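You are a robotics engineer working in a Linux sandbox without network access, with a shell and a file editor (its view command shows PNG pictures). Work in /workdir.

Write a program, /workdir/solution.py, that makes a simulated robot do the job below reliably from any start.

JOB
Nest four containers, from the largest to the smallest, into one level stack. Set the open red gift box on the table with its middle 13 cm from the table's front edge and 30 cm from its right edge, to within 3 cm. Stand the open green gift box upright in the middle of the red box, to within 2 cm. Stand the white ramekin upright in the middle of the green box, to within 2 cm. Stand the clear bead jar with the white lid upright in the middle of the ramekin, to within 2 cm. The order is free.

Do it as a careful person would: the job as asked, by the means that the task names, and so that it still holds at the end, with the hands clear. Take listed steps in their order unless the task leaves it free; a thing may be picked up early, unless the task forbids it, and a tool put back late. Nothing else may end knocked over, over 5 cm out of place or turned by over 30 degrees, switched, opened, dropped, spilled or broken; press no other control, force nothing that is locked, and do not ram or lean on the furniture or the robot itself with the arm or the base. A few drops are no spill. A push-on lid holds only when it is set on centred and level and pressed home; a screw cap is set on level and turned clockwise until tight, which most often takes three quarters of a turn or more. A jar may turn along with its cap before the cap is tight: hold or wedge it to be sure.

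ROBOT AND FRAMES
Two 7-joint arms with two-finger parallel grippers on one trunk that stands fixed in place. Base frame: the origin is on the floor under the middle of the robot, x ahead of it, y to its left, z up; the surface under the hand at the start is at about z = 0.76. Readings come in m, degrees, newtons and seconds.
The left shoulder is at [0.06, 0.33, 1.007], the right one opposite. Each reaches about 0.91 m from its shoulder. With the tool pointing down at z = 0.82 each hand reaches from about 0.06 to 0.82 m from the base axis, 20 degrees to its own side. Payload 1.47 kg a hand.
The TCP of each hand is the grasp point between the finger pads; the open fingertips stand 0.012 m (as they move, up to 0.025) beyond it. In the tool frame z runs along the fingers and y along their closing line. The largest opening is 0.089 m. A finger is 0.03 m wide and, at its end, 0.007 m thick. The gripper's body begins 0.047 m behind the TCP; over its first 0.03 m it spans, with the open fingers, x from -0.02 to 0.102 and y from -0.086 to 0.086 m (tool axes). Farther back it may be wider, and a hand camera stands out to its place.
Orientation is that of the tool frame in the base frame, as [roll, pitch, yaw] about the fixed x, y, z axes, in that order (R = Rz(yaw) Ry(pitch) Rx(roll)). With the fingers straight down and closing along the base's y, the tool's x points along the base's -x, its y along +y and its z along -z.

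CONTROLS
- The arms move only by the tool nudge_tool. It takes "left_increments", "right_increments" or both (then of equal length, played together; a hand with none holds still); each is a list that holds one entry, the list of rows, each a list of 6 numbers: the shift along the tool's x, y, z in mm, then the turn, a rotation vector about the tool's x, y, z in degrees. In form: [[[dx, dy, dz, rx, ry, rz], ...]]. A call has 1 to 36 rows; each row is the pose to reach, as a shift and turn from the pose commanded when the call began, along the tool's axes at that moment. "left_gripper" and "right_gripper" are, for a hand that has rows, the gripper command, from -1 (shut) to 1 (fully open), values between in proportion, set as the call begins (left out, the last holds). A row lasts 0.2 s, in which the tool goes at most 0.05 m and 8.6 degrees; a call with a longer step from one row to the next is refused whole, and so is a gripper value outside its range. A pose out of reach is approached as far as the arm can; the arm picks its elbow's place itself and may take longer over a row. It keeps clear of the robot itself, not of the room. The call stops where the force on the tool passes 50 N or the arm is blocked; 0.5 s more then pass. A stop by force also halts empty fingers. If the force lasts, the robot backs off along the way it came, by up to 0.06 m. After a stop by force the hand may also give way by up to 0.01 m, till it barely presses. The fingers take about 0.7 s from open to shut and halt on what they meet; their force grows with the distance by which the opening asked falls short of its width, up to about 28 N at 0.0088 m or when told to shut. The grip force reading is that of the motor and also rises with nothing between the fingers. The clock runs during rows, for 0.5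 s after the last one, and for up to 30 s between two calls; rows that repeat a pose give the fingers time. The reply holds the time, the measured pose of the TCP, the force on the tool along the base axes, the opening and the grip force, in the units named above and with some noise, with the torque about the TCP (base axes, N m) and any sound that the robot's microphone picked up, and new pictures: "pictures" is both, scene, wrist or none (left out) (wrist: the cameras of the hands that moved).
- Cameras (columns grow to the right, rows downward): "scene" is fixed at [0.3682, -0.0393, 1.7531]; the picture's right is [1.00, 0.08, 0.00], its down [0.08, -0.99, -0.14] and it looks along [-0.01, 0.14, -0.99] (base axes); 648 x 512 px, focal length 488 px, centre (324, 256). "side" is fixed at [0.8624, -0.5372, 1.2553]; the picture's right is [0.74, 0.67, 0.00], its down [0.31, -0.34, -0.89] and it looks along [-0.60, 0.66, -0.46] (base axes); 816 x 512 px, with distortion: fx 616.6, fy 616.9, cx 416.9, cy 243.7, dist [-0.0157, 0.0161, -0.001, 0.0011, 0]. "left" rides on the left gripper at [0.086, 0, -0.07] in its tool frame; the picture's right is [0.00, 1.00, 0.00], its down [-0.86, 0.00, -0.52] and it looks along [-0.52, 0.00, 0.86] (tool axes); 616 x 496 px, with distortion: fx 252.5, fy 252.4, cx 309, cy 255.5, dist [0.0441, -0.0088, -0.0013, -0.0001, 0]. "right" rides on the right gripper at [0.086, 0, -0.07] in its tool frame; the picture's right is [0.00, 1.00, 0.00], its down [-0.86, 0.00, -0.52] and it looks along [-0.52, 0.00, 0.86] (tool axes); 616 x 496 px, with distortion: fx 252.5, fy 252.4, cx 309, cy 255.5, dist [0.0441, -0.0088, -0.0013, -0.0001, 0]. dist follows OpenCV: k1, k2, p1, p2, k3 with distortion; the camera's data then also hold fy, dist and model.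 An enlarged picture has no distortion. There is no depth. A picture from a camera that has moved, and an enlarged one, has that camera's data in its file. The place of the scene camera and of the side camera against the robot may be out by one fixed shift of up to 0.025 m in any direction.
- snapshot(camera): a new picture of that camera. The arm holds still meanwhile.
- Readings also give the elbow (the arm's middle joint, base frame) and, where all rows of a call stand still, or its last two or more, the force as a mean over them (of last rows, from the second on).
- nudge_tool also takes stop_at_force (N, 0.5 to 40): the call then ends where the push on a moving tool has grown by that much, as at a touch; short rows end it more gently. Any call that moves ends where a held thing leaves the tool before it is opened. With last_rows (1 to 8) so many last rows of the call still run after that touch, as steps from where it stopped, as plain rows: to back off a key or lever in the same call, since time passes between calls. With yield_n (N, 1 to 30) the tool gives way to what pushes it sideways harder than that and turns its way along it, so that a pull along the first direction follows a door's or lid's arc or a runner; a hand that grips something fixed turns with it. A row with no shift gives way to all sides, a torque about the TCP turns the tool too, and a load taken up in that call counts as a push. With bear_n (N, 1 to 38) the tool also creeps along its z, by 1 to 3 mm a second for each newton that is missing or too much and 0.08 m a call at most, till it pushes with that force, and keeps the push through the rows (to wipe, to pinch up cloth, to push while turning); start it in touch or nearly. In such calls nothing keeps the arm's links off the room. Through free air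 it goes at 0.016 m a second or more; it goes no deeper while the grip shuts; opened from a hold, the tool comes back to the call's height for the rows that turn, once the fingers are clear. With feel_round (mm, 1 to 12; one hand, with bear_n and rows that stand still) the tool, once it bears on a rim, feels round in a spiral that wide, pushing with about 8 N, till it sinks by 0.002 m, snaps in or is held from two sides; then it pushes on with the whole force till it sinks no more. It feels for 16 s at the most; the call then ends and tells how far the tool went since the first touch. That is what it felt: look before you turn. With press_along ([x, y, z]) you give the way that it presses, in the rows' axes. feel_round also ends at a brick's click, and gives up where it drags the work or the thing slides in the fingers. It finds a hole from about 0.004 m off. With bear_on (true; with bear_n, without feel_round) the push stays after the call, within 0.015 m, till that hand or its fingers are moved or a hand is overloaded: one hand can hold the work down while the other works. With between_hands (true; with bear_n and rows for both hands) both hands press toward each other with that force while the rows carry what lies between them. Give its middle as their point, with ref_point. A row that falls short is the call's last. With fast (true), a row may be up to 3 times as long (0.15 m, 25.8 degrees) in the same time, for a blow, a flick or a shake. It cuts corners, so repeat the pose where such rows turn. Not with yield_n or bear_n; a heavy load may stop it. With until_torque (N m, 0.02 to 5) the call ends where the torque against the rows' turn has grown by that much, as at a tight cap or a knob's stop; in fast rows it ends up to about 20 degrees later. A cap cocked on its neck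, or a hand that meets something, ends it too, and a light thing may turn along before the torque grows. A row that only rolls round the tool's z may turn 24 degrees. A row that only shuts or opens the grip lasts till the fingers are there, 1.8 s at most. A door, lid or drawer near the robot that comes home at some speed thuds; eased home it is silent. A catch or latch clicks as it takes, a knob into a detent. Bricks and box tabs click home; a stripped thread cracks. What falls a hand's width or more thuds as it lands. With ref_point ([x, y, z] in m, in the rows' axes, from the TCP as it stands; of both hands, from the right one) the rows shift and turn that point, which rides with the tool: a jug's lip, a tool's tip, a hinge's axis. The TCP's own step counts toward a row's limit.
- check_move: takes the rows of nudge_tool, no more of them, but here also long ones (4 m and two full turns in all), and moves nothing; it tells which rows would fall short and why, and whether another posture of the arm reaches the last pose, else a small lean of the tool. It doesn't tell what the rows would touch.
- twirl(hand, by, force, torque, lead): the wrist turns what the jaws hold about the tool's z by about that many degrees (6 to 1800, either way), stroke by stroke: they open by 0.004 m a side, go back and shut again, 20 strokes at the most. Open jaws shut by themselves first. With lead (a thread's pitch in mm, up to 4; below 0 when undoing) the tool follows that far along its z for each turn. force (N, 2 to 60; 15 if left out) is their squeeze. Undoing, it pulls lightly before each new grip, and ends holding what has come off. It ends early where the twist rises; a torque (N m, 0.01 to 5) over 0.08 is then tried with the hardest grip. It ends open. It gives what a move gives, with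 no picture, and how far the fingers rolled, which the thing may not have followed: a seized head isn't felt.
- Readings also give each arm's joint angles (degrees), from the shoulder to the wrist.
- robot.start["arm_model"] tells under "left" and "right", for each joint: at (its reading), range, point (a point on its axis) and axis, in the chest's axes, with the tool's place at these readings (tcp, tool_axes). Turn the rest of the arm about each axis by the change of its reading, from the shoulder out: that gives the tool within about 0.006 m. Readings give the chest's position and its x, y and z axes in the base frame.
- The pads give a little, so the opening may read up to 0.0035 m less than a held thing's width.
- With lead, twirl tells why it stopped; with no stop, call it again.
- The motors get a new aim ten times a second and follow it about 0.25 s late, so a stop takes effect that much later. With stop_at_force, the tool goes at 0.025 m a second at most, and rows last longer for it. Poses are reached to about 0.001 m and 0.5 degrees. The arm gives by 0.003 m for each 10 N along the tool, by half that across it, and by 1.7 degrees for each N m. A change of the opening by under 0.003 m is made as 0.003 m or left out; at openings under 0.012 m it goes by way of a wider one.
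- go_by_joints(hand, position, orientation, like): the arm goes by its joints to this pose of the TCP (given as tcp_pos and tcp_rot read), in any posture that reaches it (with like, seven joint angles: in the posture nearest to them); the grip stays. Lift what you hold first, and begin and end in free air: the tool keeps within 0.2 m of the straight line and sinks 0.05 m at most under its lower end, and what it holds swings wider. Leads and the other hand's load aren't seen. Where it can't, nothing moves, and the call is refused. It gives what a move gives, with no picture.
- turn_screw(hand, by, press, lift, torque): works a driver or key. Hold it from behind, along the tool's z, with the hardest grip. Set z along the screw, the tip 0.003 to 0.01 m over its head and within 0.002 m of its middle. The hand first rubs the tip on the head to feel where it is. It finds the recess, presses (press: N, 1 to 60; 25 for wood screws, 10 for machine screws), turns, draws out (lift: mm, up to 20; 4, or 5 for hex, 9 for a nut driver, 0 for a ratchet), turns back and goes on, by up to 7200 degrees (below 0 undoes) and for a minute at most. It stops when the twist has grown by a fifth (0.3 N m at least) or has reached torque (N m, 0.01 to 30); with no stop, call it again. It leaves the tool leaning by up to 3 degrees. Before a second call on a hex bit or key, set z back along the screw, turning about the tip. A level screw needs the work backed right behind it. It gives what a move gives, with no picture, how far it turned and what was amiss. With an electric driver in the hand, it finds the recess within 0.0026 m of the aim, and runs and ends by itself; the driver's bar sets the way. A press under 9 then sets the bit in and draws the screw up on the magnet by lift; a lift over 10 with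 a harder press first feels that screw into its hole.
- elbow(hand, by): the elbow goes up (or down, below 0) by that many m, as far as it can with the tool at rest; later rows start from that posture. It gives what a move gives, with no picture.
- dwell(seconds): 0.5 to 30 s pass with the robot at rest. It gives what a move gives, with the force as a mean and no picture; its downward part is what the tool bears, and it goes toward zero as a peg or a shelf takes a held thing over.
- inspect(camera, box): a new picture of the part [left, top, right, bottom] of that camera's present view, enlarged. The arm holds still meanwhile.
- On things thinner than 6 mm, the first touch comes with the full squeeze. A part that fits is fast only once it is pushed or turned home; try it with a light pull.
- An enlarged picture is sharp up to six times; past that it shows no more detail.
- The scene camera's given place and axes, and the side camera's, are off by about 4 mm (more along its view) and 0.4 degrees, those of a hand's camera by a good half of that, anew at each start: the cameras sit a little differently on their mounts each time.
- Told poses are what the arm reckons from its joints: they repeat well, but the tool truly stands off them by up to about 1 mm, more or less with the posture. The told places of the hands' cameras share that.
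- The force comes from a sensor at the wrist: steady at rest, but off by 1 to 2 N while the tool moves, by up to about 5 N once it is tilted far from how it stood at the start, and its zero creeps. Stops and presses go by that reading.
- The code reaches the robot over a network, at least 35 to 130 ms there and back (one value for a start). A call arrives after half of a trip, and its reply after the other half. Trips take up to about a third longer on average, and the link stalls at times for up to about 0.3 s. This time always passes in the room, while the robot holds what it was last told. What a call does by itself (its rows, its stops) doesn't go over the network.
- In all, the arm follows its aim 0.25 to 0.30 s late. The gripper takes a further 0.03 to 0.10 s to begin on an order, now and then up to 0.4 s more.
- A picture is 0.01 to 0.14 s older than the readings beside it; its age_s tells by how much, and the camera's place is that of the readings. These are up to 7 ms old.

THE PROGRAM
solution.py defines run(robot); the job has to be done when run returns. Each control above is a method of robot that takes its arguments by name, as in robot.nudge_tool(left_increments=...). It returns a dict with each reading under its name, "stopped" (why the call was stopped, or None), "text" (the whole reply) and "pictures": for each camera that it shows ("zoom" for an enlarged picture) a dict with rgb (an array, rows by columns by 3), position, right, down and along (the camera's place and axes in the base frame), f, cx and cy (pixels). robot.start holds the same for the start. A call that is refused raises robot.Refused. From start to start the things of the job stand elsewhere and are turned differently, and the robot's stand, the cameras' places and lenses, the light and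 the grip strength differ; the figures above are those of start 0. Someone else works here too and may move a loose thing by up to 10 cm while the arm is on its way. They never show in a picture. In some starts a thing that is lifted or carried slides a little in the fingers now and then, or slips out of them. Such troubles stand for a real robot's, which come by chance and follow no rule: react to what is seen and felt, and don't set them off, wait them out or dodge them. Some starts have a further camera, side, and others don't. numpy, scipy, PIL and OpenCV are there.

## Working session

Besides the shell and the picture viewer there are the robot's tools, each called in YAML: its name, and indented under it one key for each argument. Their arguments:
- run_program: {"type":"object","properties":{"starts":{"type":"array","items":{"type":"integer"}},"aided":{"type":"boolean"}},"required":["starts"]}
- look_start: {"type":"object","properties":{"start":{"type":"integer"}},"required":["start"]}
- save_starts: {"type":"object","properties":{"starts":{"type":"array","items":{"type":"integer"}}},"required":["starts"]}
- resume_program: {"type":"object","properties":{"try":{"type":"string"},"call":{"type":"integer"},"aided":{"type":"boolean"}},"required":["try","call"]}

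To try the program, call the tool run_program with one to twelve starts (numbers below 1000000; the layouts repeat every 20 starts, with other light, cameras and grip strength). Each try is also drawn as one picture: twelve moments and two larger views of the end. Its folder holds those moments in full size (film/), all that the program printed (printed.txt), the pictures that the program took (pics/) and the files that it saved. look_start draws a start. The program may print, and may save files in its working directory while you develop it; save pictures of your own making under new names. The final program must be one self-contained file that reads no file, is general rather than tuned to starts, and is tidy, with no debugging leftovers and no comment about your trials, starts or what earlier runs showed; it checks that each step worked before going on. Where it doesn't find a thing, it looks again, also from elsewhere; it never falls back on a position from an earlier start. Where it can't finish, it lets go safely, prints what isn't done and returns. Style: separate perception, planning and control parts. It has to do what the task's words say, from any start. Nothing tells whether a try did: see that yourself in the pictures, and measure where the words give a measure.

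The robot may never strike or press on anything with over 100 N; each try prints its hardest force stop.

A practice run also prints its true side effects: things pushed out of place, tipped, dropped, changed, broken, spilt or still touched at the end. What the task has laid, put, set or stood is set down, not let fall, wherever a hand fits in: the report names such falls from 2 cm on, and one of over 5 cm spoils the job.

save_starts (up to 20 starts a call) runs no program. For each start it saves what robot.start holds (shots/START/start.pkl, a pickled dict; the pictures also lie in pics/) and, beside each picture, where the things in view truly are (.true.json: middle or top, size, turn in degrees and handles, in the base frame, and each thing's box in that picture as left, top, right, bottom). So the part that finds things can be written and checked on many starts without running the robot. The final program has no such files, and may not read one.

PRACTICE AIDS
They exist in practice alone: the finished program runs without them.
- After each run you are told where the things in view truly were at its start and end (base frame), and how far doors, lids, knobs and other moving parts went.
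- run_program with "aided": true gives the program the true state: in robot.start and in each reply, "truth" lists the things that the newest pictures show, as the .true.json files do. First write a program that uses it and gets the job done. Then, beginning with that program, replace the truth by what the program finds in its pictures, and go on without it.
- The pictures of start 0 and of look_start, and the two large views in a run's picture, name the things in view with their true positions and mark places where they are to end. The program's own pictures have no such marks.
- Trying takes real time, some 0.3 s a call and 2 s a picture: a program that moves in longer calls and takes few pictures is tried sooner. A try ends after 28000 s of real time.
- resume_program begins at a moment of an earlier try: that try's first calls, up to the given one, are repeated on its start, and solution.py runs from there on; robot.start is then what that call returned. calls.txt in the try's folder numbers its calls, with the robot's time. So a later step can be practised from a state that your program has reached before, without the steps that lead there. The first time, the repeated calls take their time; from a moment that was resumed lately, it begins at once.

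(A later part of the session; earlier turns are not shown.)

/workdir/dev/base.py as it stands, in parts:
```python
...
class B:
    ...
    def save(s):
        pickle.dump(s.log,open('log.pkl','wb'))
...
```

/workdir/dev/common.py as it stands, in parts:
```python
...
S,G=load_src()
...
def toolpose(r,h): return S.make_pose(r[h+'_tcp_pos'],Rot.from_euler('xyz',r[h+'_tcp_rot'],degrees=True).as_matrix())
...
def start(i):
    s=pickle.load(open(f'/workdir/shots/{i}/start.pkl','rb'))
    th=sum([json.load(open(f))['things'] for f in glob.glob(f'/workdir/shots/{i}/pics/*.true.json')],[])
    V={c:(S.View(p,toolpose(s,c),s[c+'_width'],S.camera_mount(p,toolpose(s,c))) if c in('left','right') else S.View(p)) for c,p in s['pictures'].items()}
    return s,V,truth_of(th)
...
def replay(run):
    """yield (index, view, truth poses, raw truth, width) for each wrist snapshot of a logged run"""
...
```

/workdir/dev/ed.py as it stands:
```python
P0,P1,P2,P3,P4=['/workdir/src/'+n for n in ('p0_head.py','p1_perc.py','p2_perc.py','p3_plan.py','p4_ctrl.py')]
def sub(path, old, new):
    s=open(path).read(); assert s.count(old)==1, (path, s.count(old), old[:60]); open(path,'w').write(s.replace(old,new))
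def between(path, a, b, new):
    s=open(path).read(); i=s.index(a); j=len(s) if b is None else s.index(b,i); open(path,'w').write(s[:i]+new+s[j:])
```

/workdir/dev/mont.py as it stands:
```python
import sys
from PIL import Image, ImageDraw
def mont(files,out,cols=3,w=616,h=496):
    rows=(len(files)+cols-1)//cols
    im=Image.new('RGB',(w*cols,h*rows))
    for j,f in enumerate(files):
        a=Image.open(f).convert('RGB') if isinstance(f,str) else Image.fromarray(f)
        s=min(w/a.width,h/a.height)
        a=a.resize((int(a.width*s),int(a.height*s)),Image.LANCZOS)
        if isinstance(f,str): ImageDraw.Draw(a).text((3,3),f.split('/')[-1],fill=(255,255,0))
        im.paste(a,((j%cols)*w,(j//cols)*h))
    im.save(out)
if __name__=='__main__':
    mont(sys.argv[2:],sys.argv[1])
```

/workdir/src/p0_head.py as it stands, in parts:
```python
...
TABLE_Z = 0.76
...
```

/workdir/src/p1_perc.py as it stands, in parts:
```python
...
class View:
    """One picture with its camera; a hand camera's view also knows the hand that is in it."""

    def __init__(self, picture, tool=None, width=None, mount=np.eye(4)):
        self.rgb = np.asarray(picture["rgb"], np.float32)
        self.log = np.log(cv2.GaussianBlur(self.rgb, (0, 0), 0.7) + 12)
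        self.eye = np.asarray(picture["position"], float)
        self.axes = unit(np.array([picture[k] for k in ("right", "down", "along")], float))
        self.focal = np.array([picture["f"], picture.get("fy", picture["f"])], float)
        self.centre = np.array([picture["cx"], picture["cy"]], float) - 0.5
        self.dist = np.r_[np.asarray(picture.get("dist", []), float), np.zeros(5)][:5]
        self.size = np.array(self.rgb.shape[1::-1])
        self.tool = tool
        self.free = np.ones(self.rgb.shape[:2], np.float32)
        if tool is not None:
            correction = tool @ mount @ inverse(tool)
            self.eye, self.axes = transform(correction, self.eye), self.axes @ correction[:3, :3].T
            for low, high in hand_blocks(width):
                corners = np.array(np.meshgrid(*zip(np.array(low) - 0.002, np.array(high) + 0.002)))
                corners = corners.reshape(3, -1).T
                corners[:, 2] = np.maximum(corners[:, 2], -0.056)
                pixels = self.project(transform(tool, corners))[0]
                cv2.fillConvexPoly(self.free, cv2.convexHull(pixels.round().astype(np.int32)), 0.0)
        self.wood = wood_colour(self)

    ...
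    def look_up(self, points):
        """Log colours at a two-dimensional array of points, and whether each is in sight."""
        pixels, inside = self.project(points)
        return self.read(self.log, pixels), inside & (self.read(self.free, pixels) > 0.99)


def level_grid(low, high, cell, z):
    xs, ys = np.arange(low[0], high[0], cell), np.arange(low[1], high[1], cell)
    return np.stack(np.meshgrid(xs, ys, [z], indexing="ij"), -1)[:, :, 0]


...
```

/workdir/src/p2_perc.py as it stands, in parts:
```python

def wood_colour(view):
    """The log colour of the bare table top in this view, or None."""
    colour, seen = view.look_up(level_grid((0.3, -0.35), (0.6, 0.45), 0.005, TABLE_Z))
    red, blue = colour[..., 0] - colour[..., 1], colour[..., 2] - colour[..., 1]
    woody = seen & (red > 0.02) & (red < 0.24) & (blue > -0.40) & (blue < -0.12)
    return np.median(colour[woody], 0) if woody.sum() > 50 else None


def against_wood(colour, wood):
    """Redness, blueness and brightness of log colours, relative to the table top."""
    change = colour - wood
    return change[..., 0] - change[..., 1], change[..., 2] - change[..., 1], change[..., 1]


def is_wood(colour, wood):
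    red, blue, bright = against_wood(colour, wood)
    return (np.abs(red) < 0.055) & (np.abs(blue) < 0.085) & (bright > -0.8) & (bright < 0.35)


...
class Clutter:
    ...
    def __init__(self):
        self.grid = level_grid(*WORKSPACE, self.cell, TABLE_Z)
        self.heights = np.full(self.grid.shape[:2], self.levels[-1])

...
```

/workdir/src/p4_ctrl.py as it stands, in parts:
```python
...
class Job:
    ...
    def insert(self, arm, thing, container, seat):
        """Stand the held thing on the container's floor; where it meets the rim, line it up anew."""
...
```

```bash
cd /workdir; cat src/p4_ctrl.py
```

```text
# ---------------------------------------------------------------------------
# Control
# ---------------------------------------------------------------------------

GUARD_Z = 0.94               # below this height the hand comes down slowly, ready to stop at a touch
SURVEY = [("left", (0.32, 0.20)), ("right", (0.32, -0.26)), ("left", (0.50, 0.05)), ("right", (0.50, -0.15)),
          ("left", (0.48, 0.36)), ("right", (0.45, -0.38)), ("left", (0.36, 0.45)), ("right", (0.30, -0.05))]


class Setback(Exception):
    """A step did not go as planned; the job goes on from a fresh look."""


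class Arm:
    """One arm with its gripper and its camera."""

    def __init__(self, robot, side):
        self.robot, self.side = robot, side
        self.note(robot.start)
        self.mount = None
        self.holding = None

    def note(self, reply):
        rotation = Rotation.from_euler("xyz", reply[f"{self.side}_tcp_rot"], degrees=True)
        self.tool = make_pose(reply[f"{self.side}_tcp_pos"], rotation.as_matrix())
        self.width = reply[f"{self.side}_width"]

    def view_of(self, picture):
        if self.mount is None and self.width > 0.0875:
            self.mount = camera_mount(picture, self.tool)
        return View(picture, self.tool, self.width, np.eye(4) if self.mount is None else self.mount)

    def look(self):
        return self.view_of(self.robot.snapshot(camera=self.side)["pictures"][self.side])

    def rows(self, poses):
        steps = [inverse(self.tool) @ pose for pose in poses]
        rows = [np.r_[1000 * step[:3, 3], Rotation.from_matrix(step[:3, :3]).as_rotvec(degrees=True)] for step in steps]
        return {f"{self.side}_increments": [np.array(rows).tolist()]}

    def through(self, poses, step, swing=7.0):
        return [pose for start, end in zip([self.tool] + poses, poses) for pose in line(self.side, start, end, step, swing)]

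    def can_reach(self, poses):
        try:
            reply = self.robot.check_move(**self.rows(self.through(poses, 1.0, 80.0)))
        except self.robot.Refused:
            return False
        return "would fall short" not in reply["text"]

    def play(self, poses, **options):
        """Run the rows; tell whether they were stopped."""
        try:
            reply = self.robot.nudge_tool(**self.rows(poses), **options)
        except self.robot.Refused as refusal:
            raise Setback(f"a move of the {self.side} hand was refused ({refusal})") from refusal
        self.note(reply)
        if self.holding and self.width < 0.5 * HANDLING[self.holding].width:
            lost, self.holding = self.holding, None
            raise Setback(f"the {lost.name} has slipped out of the fingers")
        return reply["stopped"] is not None

    def move(self, *poses, step=0.04, opening=None):
        """Go through the poses, or raise a setback."""
        options = {} if opening is None else {f"{self.side}_gripper": opening / 0.0445 - 1}
        path = self.through(list(poses), step)
        stopped = any(self.play(path[k:k + 24], **options) for k in range(0, len(path), 24))
        if stopped or np.linalg.norm((self.tool - path[-1])[:3, 3]) > 0.008:
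            raise Setback(f"the {self.side} hand did not get where it was sent")

    def feel(self, *poses, force=5.0):
        """Go slowly through the poses; tell whether a touch ended the move."""
        path = self.through(list(poses), 0.005, 2.0)
        return any(self.play(path[k:k + 36], stop_at_force=force) for k in range(0, len(path), 36))

    def set_opening(self, opening):
        self.holding = None
        self.play([self.tool] * 4, **{f"{self.side}_gripper": opening / 0.0445 - 1})

    def withdraw(self):
        """Draw the empty fingers out and up to the travelling height."""
        if self.tool[2, 3] < TRAVEL_Z - 0.01:
            way = np.linalg.norm((withdrawn(self.tool) - self.tool)[:3, 3])
            self.move(*[backed(self.tool, d) for d in (0.006, 0.018, 0.034, 0.054) if d < way], withdrawn(self.tool))

    def travel(self, tool, opening=0.089):
        self.withdraw()
        if np.abs(self.tool - tool).max() > 0.01 or abs(self.width - opening) > 0.002:
            self.move(tool, tool, opening=opening)

    def park(self):
        self.travel(lookout(self.side, np.array([0.32, 0.47 * HANDEDNESS[self.side], TABLE_Z]), 1.05))


class Job:
    """Moves one thing at a time, and decides each step from where the things were last seen."""

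    def __init__(self, robot):
        self.robot = robot
        self.arms = {side: Arm(robot, side) for side in SHOULDERS}
        self.clutter = Clutter()
        self.poses = {}
        self.corner = self.goal = None
        self.failed = []         # tool poses at which a hand met something
        self.handled = None      # the thing and the side, from a grip until the thing is seen again

    # Looking

    def use(self, side):
        """The arm of this side, with the other one out of its way."""
        for arm in self.arms.values():
            if arm.side != side:
                arm.park()
        return self.arms[side]

    def look_at(self, side, position, height=TRAVEL_Z):
        arm = self.use(side)
        arm.travel(lookout(side, np.r_[position[:2], TABLE_Z], height))
        view = arm.look()
        self.clutter.carve(view)
        return view

    def scene_view(self):
        return View(self.robot.snapshot(camera="scene")["pictures"]["scene"])

    def solids(self, without=None):
        return [thing.solid.at(pose, 0.002) for thing, pose in self.poses.items() if thing is not without]

    def terrain(self, without):
        return Terrain(self.clutter, {thing: pose for thing, pose in self.poses.items() if thing is not without})

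    def record(self, thing, pose):
        self.poses[thing] = turned_like(thing, pose, self.poses.get(thing, pose))
        self.clutter.leave_out(thing, pose)

    def survey(self):
        """Find the four things and the table's corner."""
        views = [arm.view_of(self.robot.start["pictures"][side]) for side, arm in self.arms.items()]
        for view in views:
            self.clutter.carve(view)
        for count, (side, position) in enumerate(SURVEY):
            views.append(self.look_at(side, position, 1.08))
            if count % 2 == 0:
                continue
            views.append(self.scene_view())
            for thing in THINGS:
                pose = self.poses[thing] if thing in self.poses else locate(views, thing)
                if pose is not None:
                    self.record(thing, pose)
            if self.corner is None:
                self.corner = table_corner(views, self.solids())
            if self.corner is not None and len(self.poses) == len(THINGS):
                break
        if self.corner is not None:
            self.goal = self.corner @ upright(FROM_FRONT, FROM_RIGHT, 0)
            self.clutter.end_at(self.corner)

    def look_closely(self, thing, guess, side):
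        """The view from above the guessed pose and the thing's pose in it, which may be None.
        A pose that isn't upright counts only if it also fits a view from a little aside."""
        side = side or ("left" if guess[1, 3] > -0.03 else "right")
        blockers = self.solids(without=thing)
        view = self.look_at(side, guess[:3, 3])
        pose = seek(view, thing, guess, blockers)
        if pose is not None and at_rest(thing, pose) is None:
            aside = unit(pose[:3, 2] * [1, 1, 0] + [0, 0.1 * HANDEDNESS[side], 0])
            view = self.look_at(side, pose[:3, 3] + 0.07 * aside)
            top = transform(pose, UP * thing.height)
            pose = track(view, thing, pose, blockers)
            if pose is not None and np.linalg.norm(transform(pose, UP * thing.height) - top) > 0.008:
                pose = None
        return view, pose

    def find(self, thing, side=None):
        """Look at the thing from above; if it is gone, look for it from other places first."""
        last = self.poses[thing]
        for place in [None] + sorted(SURVEY, key=lambda spot: np.linalg.norm(spot[1] - last[:2, 3])):
            guess = last
            if place is not None:
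                view = self.look_at(*place, 1.08)
                guess = locate([view, self.scene_view()], thing)
                if guess is None:
                    guess = seek(view, thing, last, self.solids(without=thing))
            if guess is not None:
                view, pose = self.look_closely(thing, guess, side)
                if pose is not None:
                    self.record(thing, pose)
                    return view
        raise Setback(f"the {thing.name} is nowhere to be seen")

    def stack(self):
        """The red box and what is nested in it, from the bottom up."""
        things = [RED] if RED in self.poses else []
        for lower, thing in zip(THINGS, THINGS[1:]):
            if lower in things and thing in self.poses and is_nested(thing, self.poses[thing], self.poses[lower]):
                things.append(thing)
        return things

    def update_stack(self, stack, view=None):
        """Follow the stack by its upper box, in this view or wherever it is, then each thing in it;
        tell whether it was seen."""
        guide = stack[:2][-1]
        before = self.poses[guide]
        if view is None:
            view = self.find(guide)
        else:
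            pose = track(view, guide, before, self.solids(without=guide))
            if pose is None:
                return False
            self.record(guide, pose)
        others = [thing for thing in stack if thing is not guide]
        for thing in others:
            self.poses[thing] = self.poses[guide] @ inverse(before) @ self.poses[thing]
        for thing in others:
            pose = track(view, thing, self.poses[thing], self.solids(without=thing))
            if pose is not None:
                self.record(thing, pose)
        return True

    def review(self):
        """See where the thing last handled has come to stand, and how the stack is."""
        thing, side = self.handled
        view = self.find(thing, side)
        stack = self.stack()
        if thing is not RED and not (thing in stack and self.update_stack(stack, view)):
            self.update_stack(stack)
        self.handled = None

    def check_hold(self, arm, thing, view):
        """Measure how the thing sits in the fingers; it may have slid, but not gone askew."""
        before = inverse(arm.tool) @ self.poses[thing]
        hold = held_pose(view, thing, before)
        if hold is not None:
            self.poses[thing] = arm.tool @ hold
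        if hold is None or tilt_of(inverse(before) @ hold) > 7 or arm.width > HANDLING[thing].width + 0.0025:
            raise Setback(f"the {thing.name} has gone askew in the fingers")
        return hold

    # Handling

    def choose(self, thing, container, base):
        """The easiest plan that the arm can carry out and that has not failed here before."""
        pose, terrain = self.poses[thing], self.terrain(thing)
        tools = {side: arm.tool for side, arm in self.arms.items()}
        for plan in plans(thing, pose, container, base, terrain, tools)[:40]:
            take, put = pose @ plan.grip, base @ plan.seat @ plan.grip
            if any(np.abs(take - blocked).max() < 0.02 for blocked in self.failed):
                continue
            if self.use(plan.side).can_reach([withdrawn(take), take, shifted(put, UP * 0.07), put, withdrawn(put)]):
                return plan
        raise Setback(f"no hand can reach the {thing.name}")

    def pick(self, arm, thing, plan):
        """Come down in two stages, with a look after each, and shut the fingers on the thing."""
        depth = HANDLING[thing].depth
        take = self.poses[thing] @ plan.grip
        arm.travel(withdrawn(take), plan.opening)
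        arm.move(backed(take, (take[2, 3] - GUARD_Z) / take[2, 2]))
        for distances, tolerance in (([depth + 0.025], 0.02), ([depth + 0.015, 0.0], 0.004)):
            take = self.poses[thing] @ plan.grip
            touched = arm.feel(*[backed(take, distance) for distance in distances])
            pose = track(arm.look(), thing, self.poses[thing], self.solids(without=thing))
            if pose is None or apart(pose, self.poses[thing]) > tolerance:
                raise Setback(f"the {thing.name} is no longer where it was")
            if touched:
                self.failed.append(take)
                raise Setback(f"the hand met something on its way to the {thing.name}")
            self.record(thing, pose)
        self.handled = thing, arm.side
        arm.set_opening(0.0)
        arm.holding = thing

    def move_held(self, arm, move, *poses, **options):
        """Make a move of the arm and keep the held thing's pose in step with it."""
        thing = arm.holding
        hold = inverse(arm.tool) @ self.poses[thing]
        try:
            return move(*poses, **options)
        finally:
            pose = arm.tool @ hold
            self.poses[thing] = pose if arm.holding else upright(*pose[:2, 3], TABLE_Z, yaw_of(pose))

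    def carry(self, arm, thing, target):
        """Lift the thing and bring it above the target, checking the hold before each leg of the way."""
        self.move_held(arm, arm.move, shifted(arm.tool, UP * CLEARANCE), step=0.01)
        for gap in (RED.radius + thing.radius + 0.015, 0.0):
            if gap and apart(self.poses[thing], target) < gap + 0.04:
                continue
            hold = self.check_hold(arm, thing, arm.look())
            if engagement(thing, hold) < 0.012:
                raise Setback(f"the {thing.name} has slid down to the fingertips")
            path = carrying_path(arm.side, thing, hold, self.poses[thing], target, self.terrain(thing))
            self.move_held(arm, arm.move, *[tool for tool in path if apart(tool @ hold, target) >= gap], step=0.03)

    def line_up(self, arm, thing, container, seat):
        """Bring the held thing right above its seat in the container, as both are seen together."""
        for _ in range(4):
            view = arm.look()
            hold = self.check_hold(arm, thing, view)
            if not self.update_stack(THINGS[:THINGS.index(thing)], view):
                raise Setback(f"the {container.name} is no longer where it was")
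            base = at_rest(container, self.poses[container])
            if base is None:
                raise Setback(f"the {container.name} does not stand level")
            target = base @ seat
            above = shifted(target, UP * (top_of(container, self.poses[container]) + 0.012 - target[2, 3]))
            underside = footprint(thing)
            error = np.abs(transform(above, underside) - transform(self.poses[thing], underside))[:, :2].max()
            if error > 0.03:
                raise Setback(f"the {container.name} has been moved")
            self.move_held(arm, arm.move, above @ inverse(hold), step=0.01)
            if error < 0.003:
                break
        return target

    def lower(self, arm, thing, target):
        """Lower the held thing toward the target till it touches; tell whether it did."""
        hold = inverse(arm.tool) @ self.poses[thing]
        return self.move_held(arm, arm.feel, shifted(target, UP * -0.015) @ inverse(hold), force=4.0)

    def insert(self, arm, thing, container, seat):
        """Stand the held thing on the container's floor; where it meets the rim, line it up anew."""
        for _ in range(4):
            target = self.line_up(arm, thing, container, seat)
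            height = arm.tool[2, 3]
            touched = self.lower(arm, thing, target)
            if not touched or self.poses[thing][2, 3] > target[2, 3] + 0.008:
                self.check_hold(arm, thing, arm.look())
            if self.poses[thing][2, 3] < target[2, 3] + 0.012:
                return
            self.move_held(arm, arm.move, shifted(arm.tool, UP * max(height - arm.tool[2, 3], 0.01)), step=0.01)
        raise Setback(f"the {thing.name} does not go down into place")

    def let_go(self, arm, thing):
        arm.set_opening(HANDLING[thing].narrow)
        arm.withdraw()

    def put_aside(self, arm):
        """Stand what the hand holds on the table, right below or on the nearest free part, and let go."""
        thing = arm.holding
        pose, terrain = self.poses[thing], self.terrain(thing)
        below = upright(*pose[:2, 3], TABLE_Z, yaw_of(pose))
        spot = None
        if not is_free(thing, below, terrain, self.corner, 0.004):
            spot = spare_spot(thing, pose, terrain, self.corner, self.goal)
        if spot is not None:
            path = carrying_path(arm.side, thing, inverse(arm.tool) @ pose, pose, spot, terrain, 1.5 * CLEARANCE)
            self.move_held(arm, arm.move, *path, step=0.03)
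        self.lower(arm, thing, below if spot is None else spot)
        self.let_go(arm, thing)

    def transfer(self, thing, container, base):
        """Move the thing into the container at the base pose, or with no container onto the table there."""
        plan = self.choose(thing, container, base)
        arm = self.arms[plan.side]
        self.pick(arm, thing, plan)
        self.carry(arm, thing, base @ plan.seat)
        if container is None:
            self.lower(arm, thing, base @ plan.seat)
        else:
            self.insert(arm, thing, container, plan.seat)
        self.let_go(arm, thing)

    def recover(self):
        """Bring both hands up and empty, after setting down what they hold."""
        for arm in self.arms.values():
            if arm.holding:
                self.put_aside(arm)
            if arm.tool[2, 3] < GUARD_Z and arm.width < 0.012:
                arm.set_opening(0.016)
            arm.withdraw()

    # The job

    def undone(self):
        """The things that are not known to be in their places."""
        placed = self.goal is not None and RED in self.poses and is_placed(self.poses[RED], self.goal)
        return [thing for thing in THINGS
                if not placed or thing not in self.stack() or (self.handled and thing is self.handled[0])]

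    def next_to_move(self):
        """The first thing that is not in place, or what is in its way; None if nothing more can be done."""
        undone = self.undone()
        if not undone or self.goal is None or undone[0] not in self.poses:
            return None
        return in_the_way(undone[0], self.poses, self.goal) or undone[0]

    def step(self):
        """Check the last move and make the next one; tell whether there was any left to make."""
        self.recover()
        if self.handled:
            self.review()
        thing = self.next_to_move()
        if thing is None:
            return False
        self.find(thing)
        if thing is not self.next_to_move():
            return True
        if thing is not self.undone()[0]:
            spot = spare_spot(thing, self.poses[thing], self.terrain(thing), self.corner, self.goal)
            if spot is None:
                raise Setback(f"there is no room to put the {thing.name} aside")
            self.transfer(thing, None, spot)
        elif thing is RED:
            self.transfer(RED, None, self.goal)
        else:
            container = THINGS[THINGS.index(thing) - 1]
            self.transfer(thing, container, self.poses[container])
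        return True

    def finish(self):
        self.recover()
        for arm in self.arms.values():
            arm.park()


def persist(action, attempts):
    """Repeat the action while it meets setbacks or has more to do; five setbacks in a row end it."""
    setbacks = 0
    for _ in range(attempts):
        try:
            if not action():
                return
            setbacks = 0
        except Setback as setback:
            print(f"Setback: {setback}.")
            setbacks += 1
            if setbacks == 5:
                return


def run(robot):
    job = Job(robot)
    persist(job.survey, 3)
    persist(job.step, 30)
    persist(job.finish, 4)
    left = ", ".join(thing.name for thing in job.undone())
    print(f"Not in place: {left}." if left else "All four containers are nested in their place.")
```

```bash
cd /workdir; cat dev/common.py dev/hook.py dev/ed.py dev/show.py build.sh; ls dev; python - <<'E'
from PIL import Image
ims=[Image.open('runs/009_start23/pics/'+n).convert('RGB') for n in ['003_left.png','007_right.png','008_scene.png','024_right.png','028_left.png','032_right.png']]
W=Image.new('RGB',(648*3,512*2))
for i,im in enumerate(ims): W.paste(im,((i%3)*648,(i//3)*512))
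W.save('/tmp/a.png')
E
```

```text
import pickle,json,glob,sys,os,time
import numpy as np, cv2
sys.path.insert(0,'/workdir/dev')
from mont import mont
def load_src(parts=None):
    g={}
    src=''.join(open(f).read() for f in sorted(glob.glob('/workdir/src/p*.py')))
    exec(compile(src,'solution','exec'),g)
    return type('S',(),{k:(staticmethod(v) if callable(v) and not isinstance(v,type) else v) for k,v in g.items() if not k.startswith('__')}),g
S,G=load_src()
from scipy.spatial.transform import Rotation as Rot
def toolpose(r,h): return S.make_pose(r[h+'_tcp_pos'],Rot.from_euler('xyz',r[h+'_tcp_rot'],degrees=True).as_matrix())
def truth_of(things):
    T={}
    for t in things:
        if 'centre' in t and 'size' in t:
            n=t['name']
            if n=='gift box': n='red box' if t['size'][1]>0.12 else 'green box'
            if n in ('red box','green box','ramekin','bead jar'):
                T[n]=S.upright(t['centre'][0],t['centre'][1],t['foot_top_z'][0],t['yaw'])
    return T
def start(i):
    s=pickle.load(open(f'/workdir/shots/{i}/start.pkl','rb'))
    th=sum([json.load(open(f))['things'] for f in glob.glob(f'/workdir/shots/{i}/pics/*.true.json')],[])
    V={c:(S.View(p,toolpose(s,c),s[c+'_width'],S.camera_mount(p,toolpose(s,c))) if c in('left','right') else S.View(p)) for c,p in s['pictures'].items()}
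    return s,V,truth_of(th)
def overlay(v,items,z=1,blockers=()):
    im=np.ascontiguousarray(v.rgb.astype(np.uint8)); im[(v.free<0.5)&(cv2.dilate(v.free,np.ones((3,3)))>0.5)]=(255,0,255)
    im=cv2.resize(im,None,fx=z,fy=z,interpolation=cv2.INTER_CUBIC)
    for th,pose in items:
        pts,pix,n,k,sh=S.edge_samples(v,th,pose,blockers)
        for p,kk in zip(pix,k):
            cv2.circle(im,tuple(np.round(((p+0.5)*z-0.5)*16).astype(int)),12,[(0,255,255),(0,0,255),(255,0,0)][kk],-1,cv2.LINE_AA,4)
    return im
NM={'red':S.RED,'green':S.GREEN,'ramekin':S.RAMEKIN,'bead jar':S.JAR}
def dataset(run):
    out=[]; M={}
    for tag,h,st,r in pickle.load(open(f'/workdir/runs/{run}/log.pkl','rb')):
        p=r['pictures'][h]
        if h!='scene' and h not in M: M[h]=S.camera_mount(p,toolpose(st,h))
        v=S.View(p,toolpose(st,h),st[h+'_width'],M[h]) if h!='scene' else S.View(p)
        out.append((tag,v,truth_of(r['truth'])))
    return out
def crop(v,items,blockers=(),z=2):
    o=overlay(v,items,z,blockers)
    pix=np.vstack([S.edge_samples(v,th,p,())[1] for th,p in items])*z; lo=np.maximum(pix.min(0)-40,0).astype(int); hi=(pix.max(0)+40).astype(int)
    return o[lo[1]:hi[1],lo[0]:hi[0]]
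def replay(run):
    """yield (index, view, truth poses, raw truth, width) for each wrist snapshot of a logged run"""
    L=pickle.load(open(f'/workdir/runs/{run}/log.pkl','rb')); st=dict(L[0][2])
    M={h:S.camera_mount(st['pictures'][h],toolpose(st,h)) for h in('left','right')}
    for i,(name,kw,r) in enumerate(L):
        if name=='nudge_tool': st.update({k:v for k,v in r.items() if k.startswith(('left_','right_'))})
        if name=='snapshot' and kw['camera']!='scene':
            h=kw['camera']; yield i,(lambda r=r,h=h,t=toolpose(st,h),w=st[h+'_width']:S.View(r['pictures'][h],t,w,M[h])),truth_of(r.get('truth',[])),r.get('truth',[]),st[h+'_width']


# ---- development hook (not part of the final program) ----
import pickle, time as _time, traceback
_run = run
_LOG = []
class _Proxy:
    def __init__(s, robot): s.r = robot; s.start = robot.start; s.Refused = robot.Refused; s.t = 0; _LOG.append(('start', {}, robot.start))
    def __getattr__(s, name):
        def call(**kw):
            r = getattr(s.r, name)(**kw); _LOG.append((name, kw, r))
            if 'time' in r: s.t = r['time']
            if name == 'nudge_tool':
                h = 'left' if 'left_increments' in kw else 'right'
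                _dbg(f"t{s.t:.0f} {h} n{len(kw[h+'_increments'][0])} g{kw.get(h+'_gripper','')!s:.5} -> {r[h+'_tcp_pos']} {r[h+'_tcp_rot']} w{r[h+'_width']} F{r[h+'_wrist_force']} {(r['stopped'] or '')[:75]}")
            elif name == 'check_move': _dbg('check', r['text'][:150])
            else: _dbg('picture', len(_LOG) - 1, kw)
            return r
        return call
_F = None
def _dbg(*a):
    print(*a, file=_F, flush=True)
def _p(p): return 'None' if p is None else f"{np.round(p[:3,3],4).tolist()} yaw {yaw_of(p):.1f} tilt {tilt_of(p):.1f}"
def _truth(thing):
    for name, kw, r in _LOG[::-1]:
        if r.get('pictures'):
            for t in r.get('truth', []):
                if 'centre' in t and 'size' in t:
                    n = t['name']
                    if n == 'gift box': n = 'red box' if t['size'][1] > 0.12 else 'green box'
                    if n == thing.name: return f"TRUE {t['centre'][:2]} z{t['foot_top_z'][0]} yaw {t['yaw']} tilt {t['tilt']}"
            return ''
_fit = fit
_depth = [0]
def fit(view, thing, *a, **k):
    f = _fit(view, thing, *a, **k)
    if _depth[0]: _dbg(f"      fit s{f.support:.2f} v{f.shown:.2f} c{f.colour:.2f} {_p(f.pose)}")
    return f
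def _wrap(name, verbose):
    g = globals()[name]
    def w(view, thing, *a, **k):
        _depth[0] += verbose
        p = g(view, thing, *a, **k)
        _depth[0] -= verbose
        q = view.tool @ p if name == 'held_pose' and p is not None else p
        _dbg(f"   {name} {thing.name}: {_p(q)} {_truth(thing)}" + (f" hold {np.round(p[:3,3]*1000,1)}" if q is not p else ''))
        return p
    globals()[name] = w
for _n, _v in (('track', 1), ('seek', 1), ('held_pose', 1), ('locate', 0)): _wrap(_n, _v)
_choose = Job.choose
def _ch(self, thing, *a):
    p = _choose(self, thing, *a); t = self.poses[thing] @ p.grip
    _dbg(f"PLAN {thing.name} {p.side} cost {p.cost:.2f} heading {heading_of(p.side, t):.0f} lean {180-tilt_of(t):.0f} goal {_p(self.goal)}")
    return p
Job.choose = _ch
_init = Setback.__init__
def _si(self, m): _init(self, m); _dbg('SETBACK', m)
Setback.__init__ = _si
def run(robot):
    global _F
    _F = open('debug.txt', 'w'); t0 = _time.process_time(); P = _Proxy(robot)
    try: _run(P)
    except Exception: traceback.print_exc(file=_F); print(traceback.format_exc()[-600:])
    print(f"time {P.t:.0f} cpu {_time.process_time()-t0:.0f}")
    pickle.dump(_LOG, open('log.pkl', 'wb')); _F.close()
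P0,P1,P2,P3,P4=['/workdir/src/'+n for n in ('p0_head.py','p1_perc.py','p2_perc.py','p3_plan.py','p4_ctrl.py')]
def sub(path, old, new):
    s=open(path).read(); assert s.count(old)==1, (path, s.count(old), old[:60]); open(path,'w').write(s.replace(old,new))
def between(path, a, b, new):
    s=open(path).read(); i=s.index(a); j=len(s) if b is None else s.index(b,i); open(path,'w').write(s[:i]+new+s[j:])
from common import *
from PIL import Image
ims=[]
for a in sys.argv[1:]:
  run,idx=a.split(':'); idx=[int(x) for x in idx.split(',')]
  for i,mk,T,raw,w in replay(run):
    if i in idx:
        v=mk(); im=overlay(v,[],1); cv2.putText(im,f'{run} {i}',(5,20),0,0.6,(255,255,0),2); ims.append(im)
while len(ims)%3 and len(ims)>3: ims.append(ims[0]*0)
Image.fromarray(np.vstack([np.hstack(ims[k:k+3]) for k in range(0,len(ims),3)])).save('/tmp/a.png')
#!/bin/bash
cd /workdir; cat src/p*.py > solution.py
if [ "$1" = dev ]; then cat dev/hook.py >> solution.py; fi
python -c "import ast;ast.parse(open('solution.py').read())"; wc -l solution.py
base.py
calib.py
common.py
ed.py
hook.py
hyp.pkl
hyp_all.pkl
inject.py
mont.py
show.py
summ.py
t1.py
t10.py
t11.py
t12.py
t13.py
t14.py
t15.py
t16.py
t2.py
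t3.py
t4.py
t5.py
t6.py
t7.py
t8.py
t9.py
```

View /tmp/a.png

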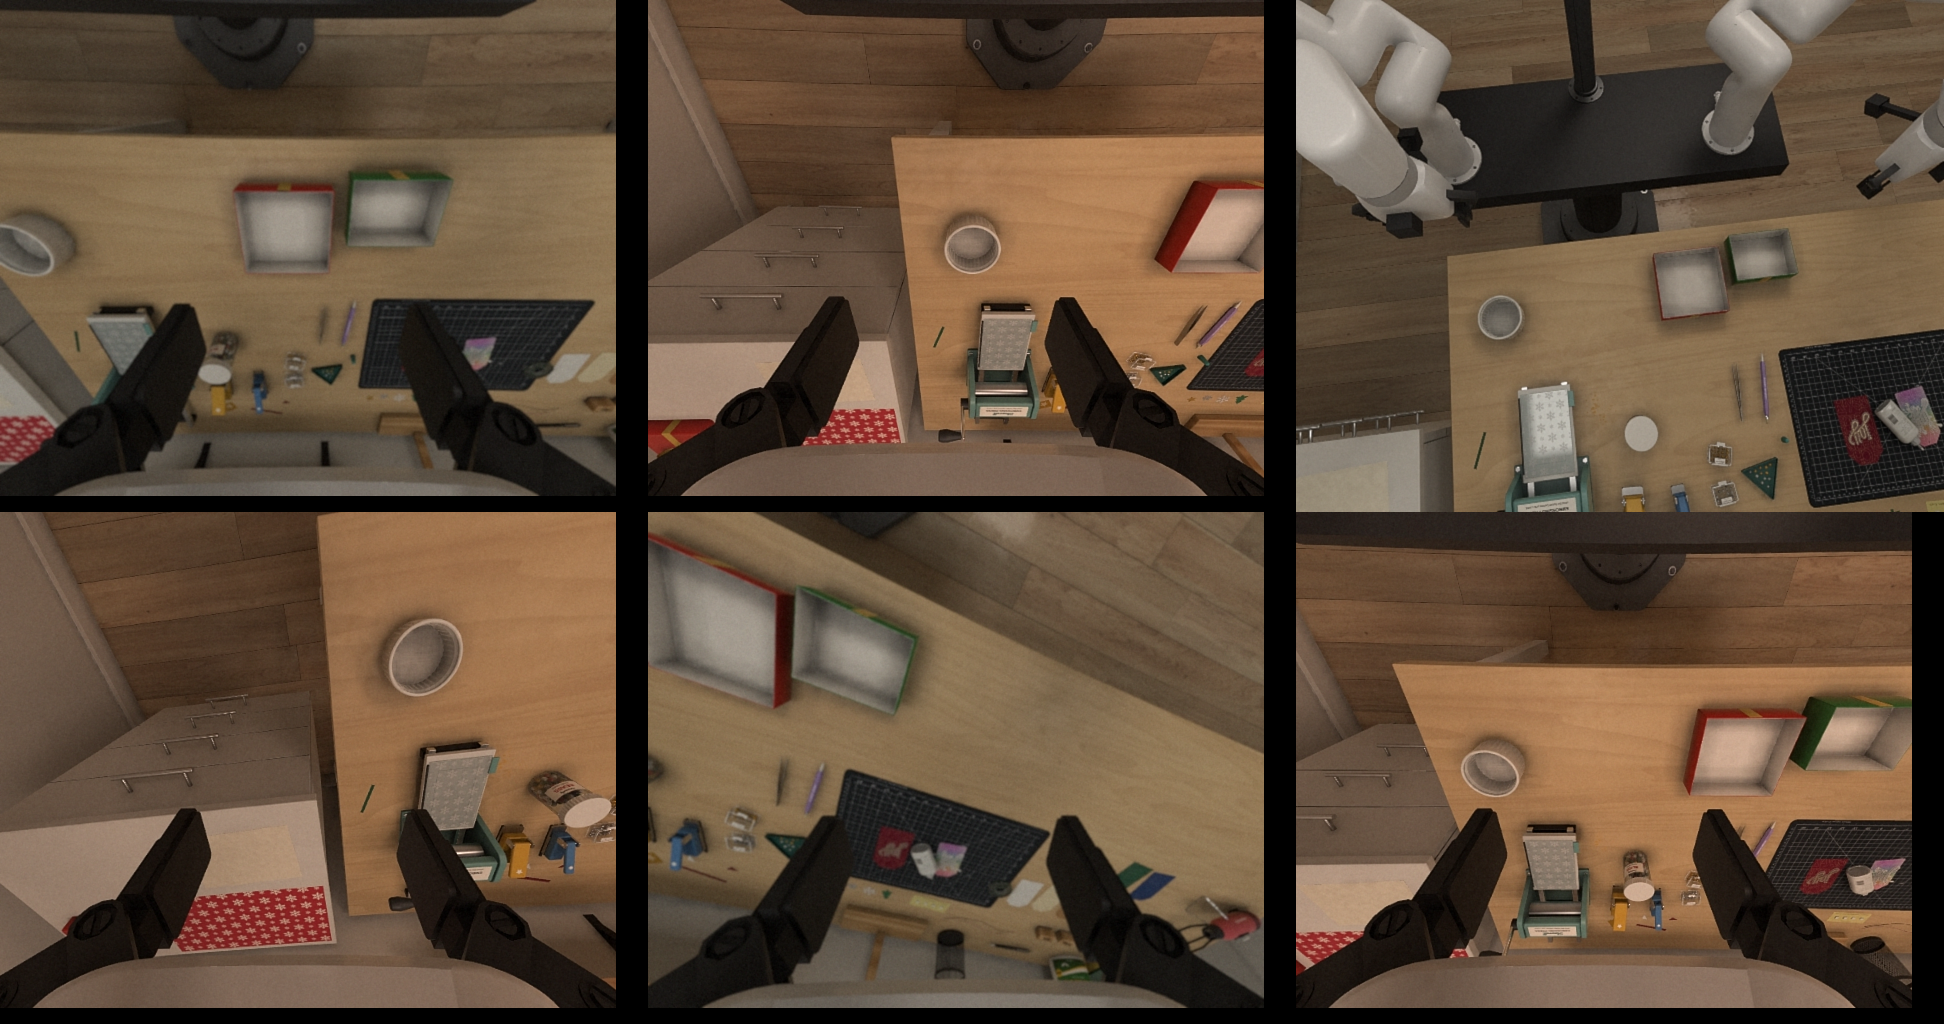

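```bash
cd /workdir/dev; cat > t17.py <<'E'
from common import *
for i,mk,T,raw,w in replay('009_start23'):
    v=mk()
    colour, seen = v.look_up(S.level_grid((0.3, -0.3), (0.5, 0.1), 0.005, 0.76))
    c=colour[seen]; print(i, v.wood, len(c) and np.median(np.c_[c[:,0]-c[:,1],c[:,2]-c[:,1],c[:,1]],0))
E
python t17.py; ls ../shots | wc -l; ls ../shots | tr '\n' ' '; cat t11.py; df -h /workdir | tail -1; du -sh ../runs ../shots
```

```text
3 [4.958206  4.7740903 4.476111 ] [ 0.17437935 -0.29313087  4.811603  ]
6 [5.075951 4.887286 4.729928] [ 0.2951343 -0.3531723  4.921216 ]
10 [4.9259186 4.7464085 4.458562 ] [ 0.16919851 -0.2767043   4.7863235 ]
13 [4.989186 4.808428 4.647209] [ 0.2985885 -0.3534968  4.740671 ]
17 [4.975522  4.793166  4.4962544] [ 0.17816973 -0.29410458  4.7881527 ]
20 [4.856531  4.686997  4.5357227] [ 0.29116797 -0.34833217  4.843745  ]
24 [4.9941907 4.8109627 4.5139894] [ 0.07118654 -0.09683919  4.671324  ]
27 [5.048917  4.864667  4.7007465] [ 0.2960992 -0.3537712  4.9336286]
20
0 1 10 11 12 13 14 15 16 17 18 19 2 3 4 5 6 7 8 9 from common import *
res={t.name:([],[]) for t in S.THINGS}
for i in range(20):
    s,V,T=start(i)
    for c in ('left','right','scene'):
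        v=V[c]
        for th in S.THINGS:
            for p in S.search(v,th,0.76,count=4):
                f=S.fit(v,th,p,[.02,.02,.002,.3,.3,10]); good=S.apart(f.pose,T[th.name])<(0.035 if c=='scene' else .012)
                res[th.name][0 if good else 1].append((round(f.merit,2),round(f.support,2),round(f.shown,2),round(f.colour,2),round(S.whiteness(v,th,f.pose),2),i,c,round(S.apart(f.pose,T[th.name]),3)))
pickle.dump(res,open('/tmp/res.pkl','wb'))
for n,(g,b) in res.items():
    print(n,len(g)); print(' worst good',sorted(g)[:7]); print(' low colour',sorted(g,key=lambda x:x[3])[:3]);print(' low white',sorted(g,key=lambda x:x[4])[:3]); print(' best bad',sorted([x for x in b if x[4]>0.7 and x[3]>0.0],reverse=True)[:8])
/dev/vda        252G  4.1G   78G   5% /
2.6G	../runs
115M	../shots
```

save_starts:
  starts: [200,201,202,203,204,205,206,207,208,209,210,211,212,213,214,215,216,217,218,219]

```text
shots/200: start.pkl, pics/000_scene.true.json, pics/000_right.true.json, pics/000_left.true.json, pics/000_side.true.json
shots/201: start.pkl, pics/000_scene.true.json, pics/000_right.true.json, pics/000_left.true.json, pics/000_side.true.json
shots/202: start.pkl, pics/000_scene.true.json, pics/000_right.true.json, pics/000_left.true.json, pics/000_side.true.json
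shots/203: start.pkl, pics/000_scene.true.json, pics/000_right.true.json, pics/000_left.true.json, pics/000_side.true.json
shots/204: start.pkl, pics/000_scene.true.json, pics/000_right.true.json, pics/000_left.true.json, pics/000_side.true.json
shots/205: start.pkl, pics/000_scene.true.json, pics/000_right.true.json, pics/000_left.true.json, pics/000_side.true.json
shots/206: start.pkl, pics/000_scene.true.json, pics/000_right.true.json, pics/000_left.true.json, pics/000_side.true.json
shots/207: start.pkl, pics/000_scene.true.json, pics/000_right.true.json, pics/000_left.true.json, pics/000_side.true.json
shots/208: start.pkl, pics/000_scene.true.json, pics/000_right.true.json, pics/000_left.true.json, pics/000_side.true.json
shots/209: start.pkl, pics/000_scene.true.json, pics/000_right.true.json, pics/000_left.true.json, pics/000_side.true.json
shots/210: start.pkl, pics/000_scene.true.json, pics/000_right.true.json, pics/000_left.true.json, pics/000_side.true.json
shots/211: start.pkl, pics/000_scene.true.json, pics/000_right.true.json, pics/000_left.true.json, pics/000_side.true.json
shots/212: start.pkl, pics/000_scene.true.json, pics/000_right.true.json, pics/000_left.true.json, pics/000_side.true.json
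shots/213: start.pkl, pics/000_scene.true.json, pics/000_right.true.json, pics/000_left.true.json, pics/000_side.true.json
shots/214: start.pkl, pics/000_scene.true.json, pics/000_right.true.json, pics/000_left.true.json, pics/000_side.true.json
shots/215: start.pkl, pics/000_scene.true.json, pics/000_right.true.json, pics/000_left.true.json, pics/000_side.true.json
shots/216: start.pkl, pics/000_scene.true.json, pics/000_right.true.json, pics/000_left.true.json, pics/000_side.true.json
shots/217: start.pkl, pics/000_scene.true.json, pics/000_right.true.json, pics/000_left.true.json, pics/000_side.true.json
shots/218: start.pkl, pics/000_scene.true.json, pics/000_right.true.json, pics/000_left.true.json, pics/000_side.true.json
shots/219: start.pkl, pics/000_scene.true.json, pics/000_right.true.json, pics/000_left.true.json, pics/000_side.true.json
```

```bash
cd /workdir/dev; cat > t18.py <<'E'
from common import *
from scipy import ndimage
def modes(v):
    colour, seen = v.look_up(S.level_grid((0.3, -0.35), (0.6, 0.45), 0.005, 0.76))
    c=colour[seen]; c=c[c[:,1]>3.9]
    ch=np.c_[c[:,0]-c[:,1],c[:,2]-c[:,1]]
    H,xe,ye=np.histogram2d(*ch.T,bins=100,range=[[-0.3,0.7],[-0.8,0.2]])
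    H=ndimage.uniform_filter(H,7)*49
    pk=np.argwhere((H==ndimage.maximum_filter(H,11))&(H>20)); pk=sorted(pk,key=lambda p:-H[tuple(p)])[:3]
    return [(round(xe[i]+.005,2),round(ye[j]+.005,2),int(H[i,j])) for i,j in pk], np.median(c[:,1]) if len(c) else 0
out=[]
def do(tag,s):
    for c,p in s['pictures'].items():
        if c=='side': continue
        v=S.View(p,toolpose(s,c),s[c+'_width']) if c in('left','right') else S.View(p)
        m,b=modes(v); out.append((tag,c,m,b))
for i in list(range(20))+list(range(200,220)): do(i,pickle.load(open(f'/workdir/shots/{i}/start.pkl','rb')))
for i in range(20,32): do(i,pickle.load(open(f'/workdir/runs/009_start{i}/log.pkl','rb'))[0][2])
A=np.array([m[0] for _,_,m,_ in out]); print(A.min(0),A.max(0),A.mean(0),A.std(0)); print('bright',np.percentile([o[3] for o in out],[0,5,50,95,100]))
print('closest second'); 
for o in sorted(out,key=lambda o:-(o[2][1][2]/o[2][0][2] if len(o[2])>1 else 0))[:8]: print(o)
print('extremes')
for k,sg in((0,1),(0,-1),(1,1),(1,-1),(2,1)):
    for o in sorted(out,key=lambda o:sg*o[2][0][k])[:3]: print(k,sg,o)
E
OMP_NUM_THREADS=1 python t18.py | sed 's/np.float[0-9]*//g'
```

```text
[-2.000e-02 -3.600e-01  1.793e+03] [ 3.000e-01 -3.000e-02  7.086e+03] [ 1.33974359e-01 -2.39230769e-01  5.20665385e+03] [3.71013768e-02 3.81719870e-02 9.77117337e+02]
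bright [4.57996655 4.72149873 4.8537662  5.02656353 5.12051439]
closest second
(2, 'left', [((0.14), (-0.26), 5805), ((0.15), (-0.26), 5805), ((0.02), (-0.08), 1400)], (4.86852))
(7, 'scene', [((0.12), (-0.24), 5937), ((0.14), (-0.24), 5937), ((0.02), (-0.05), 2112)], (4.939341))
(30, 'left', [((0.11), (-0.22), 4364), ((0.12), (-0.22), 4364), ((-0.01), (-0.05), 248)], (4.835679))
(208, 'scene', [((0.16), (-0.26), 4218), ((0.05), (-0.06), 4180)], (4.957727))
(200, 'scene', [((0.12), (-0.2), 4264), ((-0.01), (0.0), 4071), ((0.28), (-0.1), 21)], (5.0428777))
(209, 'scene', [((0.09), (-0.21), 3572), ((-0.06), (0.0), 3195)], (4.8695173))
(12, 'scene', [((-0.02), (-0.03), 4299), ((0.09), (-0.22), 3778), ((-0.3), (-0.52), 31)], (5.0250916))
(29, 'scene', [((0.12), (-0.18), 4194), ((-0.01), (0.02), 3627)], (4.9448605))
extremes
0 1 (12, 'scene', [((-0.02), (-0.03), 4299), ((0.09), (-0.22), 3778), ((-0.3), (-0.52), 31)], (5.0250916))
0 1 (22, 'left', [((0.04), (-0.19), 5521), ((-0.07), (0.0), 1413), ((0.14), (-0.09), 32)], (4.91358))
0 1 (25, 'left', [((0.04), (-0.16), 5199), ((-0.07), (0.04), 1689), ((-0.07), (-0.29), 21)], (4.851975))
0 -1 (23, 'right', [((0.3), (-0.36), 5684), ((0.18), (-0.16), 960)], (4.723963))
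0 -1 (204, 'left', [((0.2), (-0.28), 4793), ((0.09), (-0.09), 1862)], (4.735244))
0 -1 (205, 'right', [((0.2), (-0.31), 5049), ((0.09), (-0.12), 1239)], (4.86461))
1 1 (23, 'right', [((0.3), (-0.36), 5684), ((0.18), (-0.16), 960)], (4.723963))
1 1 (8, 'scene', [((0.16), (-0.31), 5920), ((0.05), (-0.12), 1621), ((0.44), (-0.26), 21)], (4.769184))
1 1 (205, 'right', [((0.2), (-0.31), 5049), ((0.09), (-0.12), 1239)], (4.86461))
1 -1 (12, 'scene', [((-0.02), (-0.03), 4299), ((0.09), (-0.22), 3778), ((-0.3), (-0.52), 31)], (5.0250916))
1 -1 (1, 'scene', [((0.09), (-0.16), 6724), ((-0.04), (0.03), 1700), ((-0.06), (-0.3), 38)], (5.093768))
1 -1 (16, 'scene', [((0.09), (-0.16), 6238), ((-0.03), (0.04), 1822)], (4.828722))
2 1 (9, 'right', [((0.09), (-0.24), 1793), ((-0.06), (-0.04), 575)], (4.9044867))
2 1 (18, 'right', [((0.17), (-0.28), 1834), ((0.03), (-0.08), 286)], (4.7517824))
2 1 (1, 'right', [((0.11), (-0.18), 1891), ((-0.02), (0.0), 435)], (4.913109))
```

```bash
cd /workdir/dev; cat > /tmp/e1.py <<'E'
import sys; sys.path.insert(0,'/workdir/dev')
from ed import *
between(P2,'def wood_colour(view):','def against_wood','''def wood_colour(view, known):
    """The log colour of the bare table top in this view, or None. Until it is known for
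    this camera, it is taken to be the warmest of the colours that are common there."""
    colour, seen = view.look_up(level_grid((0.3, -0.35), (0.6, 0.45), 0.005, TABLE_Z))
    colour = colour[seen]
    if known is None:
        if len(colour) < 500:
            return None
        samples = colour[::20]
        red, blue, bright = against_wood(colour, samples[:, None])
        alike = ((np.abs(red) < 0.03) & (np.abs(blue) < 0.03) & (np.abs(bright) < 0.25)).sum(1)
        common = samples[alike > 0.3 * alike.max()]
        known = common[np.argmax(common[:, 0] - common[:, 2])]
    woody = is_wood(colour, known)
    return np.median(colour[woody], 0) if woody.sum() > 50 else known


''')
sub(P1,'def __init__(self, picture, tool=None, width=None, mount=np.eye(4)):','def __init__(self, picture, tool=None, width=None, mount=np.eye(4), wood=None):')
sub(P1,'self.wood = wood_colour(self)','self.wood = wood_colour(self, wood)')
sub(P4,'''        self.mount = None
        self.holding = None
''','''        self.mount = self.wood = None    # how its camera sits, and how the table top looks in it
        self.holding = None
''')
sub(P4,'''        return View(picture, self.tool, self.width, np.eye(4) if self.mount is None else self.mount)
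''','''        view = View(picture, self.tool, self.width, np.eye(4) if self.mount is None else self.mount, self.wood)
        self.wood = view.wood if self.wood is None else self.wood
        return view
''')
sub('/workdir/dev/common.py',"""    for i,(name,kw,r) in enumerate(L):
        if name=='nudge_tool'""","""    W={h:S.View(st['pictures'][h],toolpose(st,h),st[h+'_width'],M[h]).wood for h in('left','right')}
    for i,(name,kw,r) in enumerate(L):
        if name=='nudge_tool'""")
sub('/workdir/dev/common.py',"S.View(r['pictures'][h],t,w,M[h]))","S.View(r['pictures'][h],t,w,M[h],W[h]))")
E
python /tmp/e1.py; python t17.py
```

```text
3 [4.961804  4.777459  4.4771504] [ 0.17437935 -0.29313087  4.811603  ]
6 [5.2045455 4.8998    4.5366955] [ 0.2951343 -0.3531723  4.921216 ]
10 [4.9294405 4.749421  4.4616823] [ 0.16919851 -0.2767043   4.7863235 ]
13 [5.068217  4.763723  4.4046226] [ 0.2985885 -0.3534968  4.740671 ]
17 [4.97759   4.79595   4.4982004] [ 0.17816973 -0.29410458  4.7881527 ]
20 [5.1220574 4.818642  4.4650106] [ 0.29116797 -0.34833217  4.843745  ]
24 [4.9967694 4.813121  4.515437 ] [ 0.07118654 -0.09683919  4.671324  ]
27 [5.2122755 4.9028473 4.5329013] [ 0.2960992 -0.3537712  4.9336286]
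```

save_starts:
  starts: [220,221,222,223,224,225,226,227,228,229,230,231,232,233,234,235,236,237,238,239]

```text
shots/220: start.pkl, pics/000_scene.true.json, pics/000_right.true.json, pics/000_left.true.json, pics/000_side.true.json
shots/221: start.pkl, pics/000_scene.true.json, pics/000_right.true.json, pics/000_left.true.json, pics/000_side.true.json
shots/222: start.pkl, pics/000_scene.true.json, pics/000_right.true.json, pics/000_left.true.json, pics/000_side.true.json
shots/223: start.pkl, pics/000_scene.true.json, pics/000_right.true.json, pics/000_left.true.json, pics/000_side.true.json
shots/224: start.pkl, pics/000_scene.true.json, pics/000_right.true.json, pics/000_left.true.json, pics/000_side.true.json
shots/225: start.pkl, pics/000_scene.true.json, pics/000_right.true.json, pics/000_left.true.json, pics/000_side.true.json
shots/226: start.pkl, pics/000_scene.true.json, pics/000_right.true.json, pics/000_left.true.json, pics/000_side.true.json
shots/227: start.pkl, pics/000_scene.true.json, pics/000_right.true.json, pics/000_left.true.json, pics/000_side.true.json
shots/228: start.pkl, pics/000_scene.true.json, pics/000_right.true.json, pics/000_left.true.json, pics/000_side.true.json
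shots/229: start.pkl, pics/000_scene.true.json, pics/000_right.true.json, pics/000_left.true.json, pics/000_side.true.json
shots/230: start.pkl, pics/000_scene.true.json, pics/000_right.true.json, pics/000_left.true.json, pics/000_side.true.json
shots/231: start.pkl, pics/000_scene.true.json, pics/000_right.true.json, pics/000_left.true.json, pics/000_side.true.json
shots/232: start.pkl, pics/000_scene.true.json, pics/000_right.true.json, pics/000_left.true.json, pics/000_side.true.json
shots/233: start.pkl, pics/000_scene.true.json, pics/000_right.true.json, pics/000_left.true.json, pics/000_side.true.json
shots/234: start.pkl, pics/000_scene.true.json, pics/000_right.true.json, pics/000_left.true.json, pics/000_side.true.json
shots/235: start.pkl, pics/000_scene.true.json, pics/000_right.true.json, pics/000_left.true.json, pics/000_side.true.json
shots/236: start.pkl, pics/000_scene.true.json, pics/000_right.true.json, pics/000_left.true.json, pics/000_side.true.json
shots/237: start.pkl, pics/000_scene.true.json, pics/000_right.true.json, pics/000_left.true.json, pics/000_side.true.json
shots/238: start.pkl, pics/000_scene.true.json, pics/000_right.true.json, pics/000_left.true.json, pics/000_side.true.json
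shots/239: start.pkl, pics/000_scene.true.json, pics/000_right.true.json, pics/000_left.true.json, pics/000_side.true.json
```

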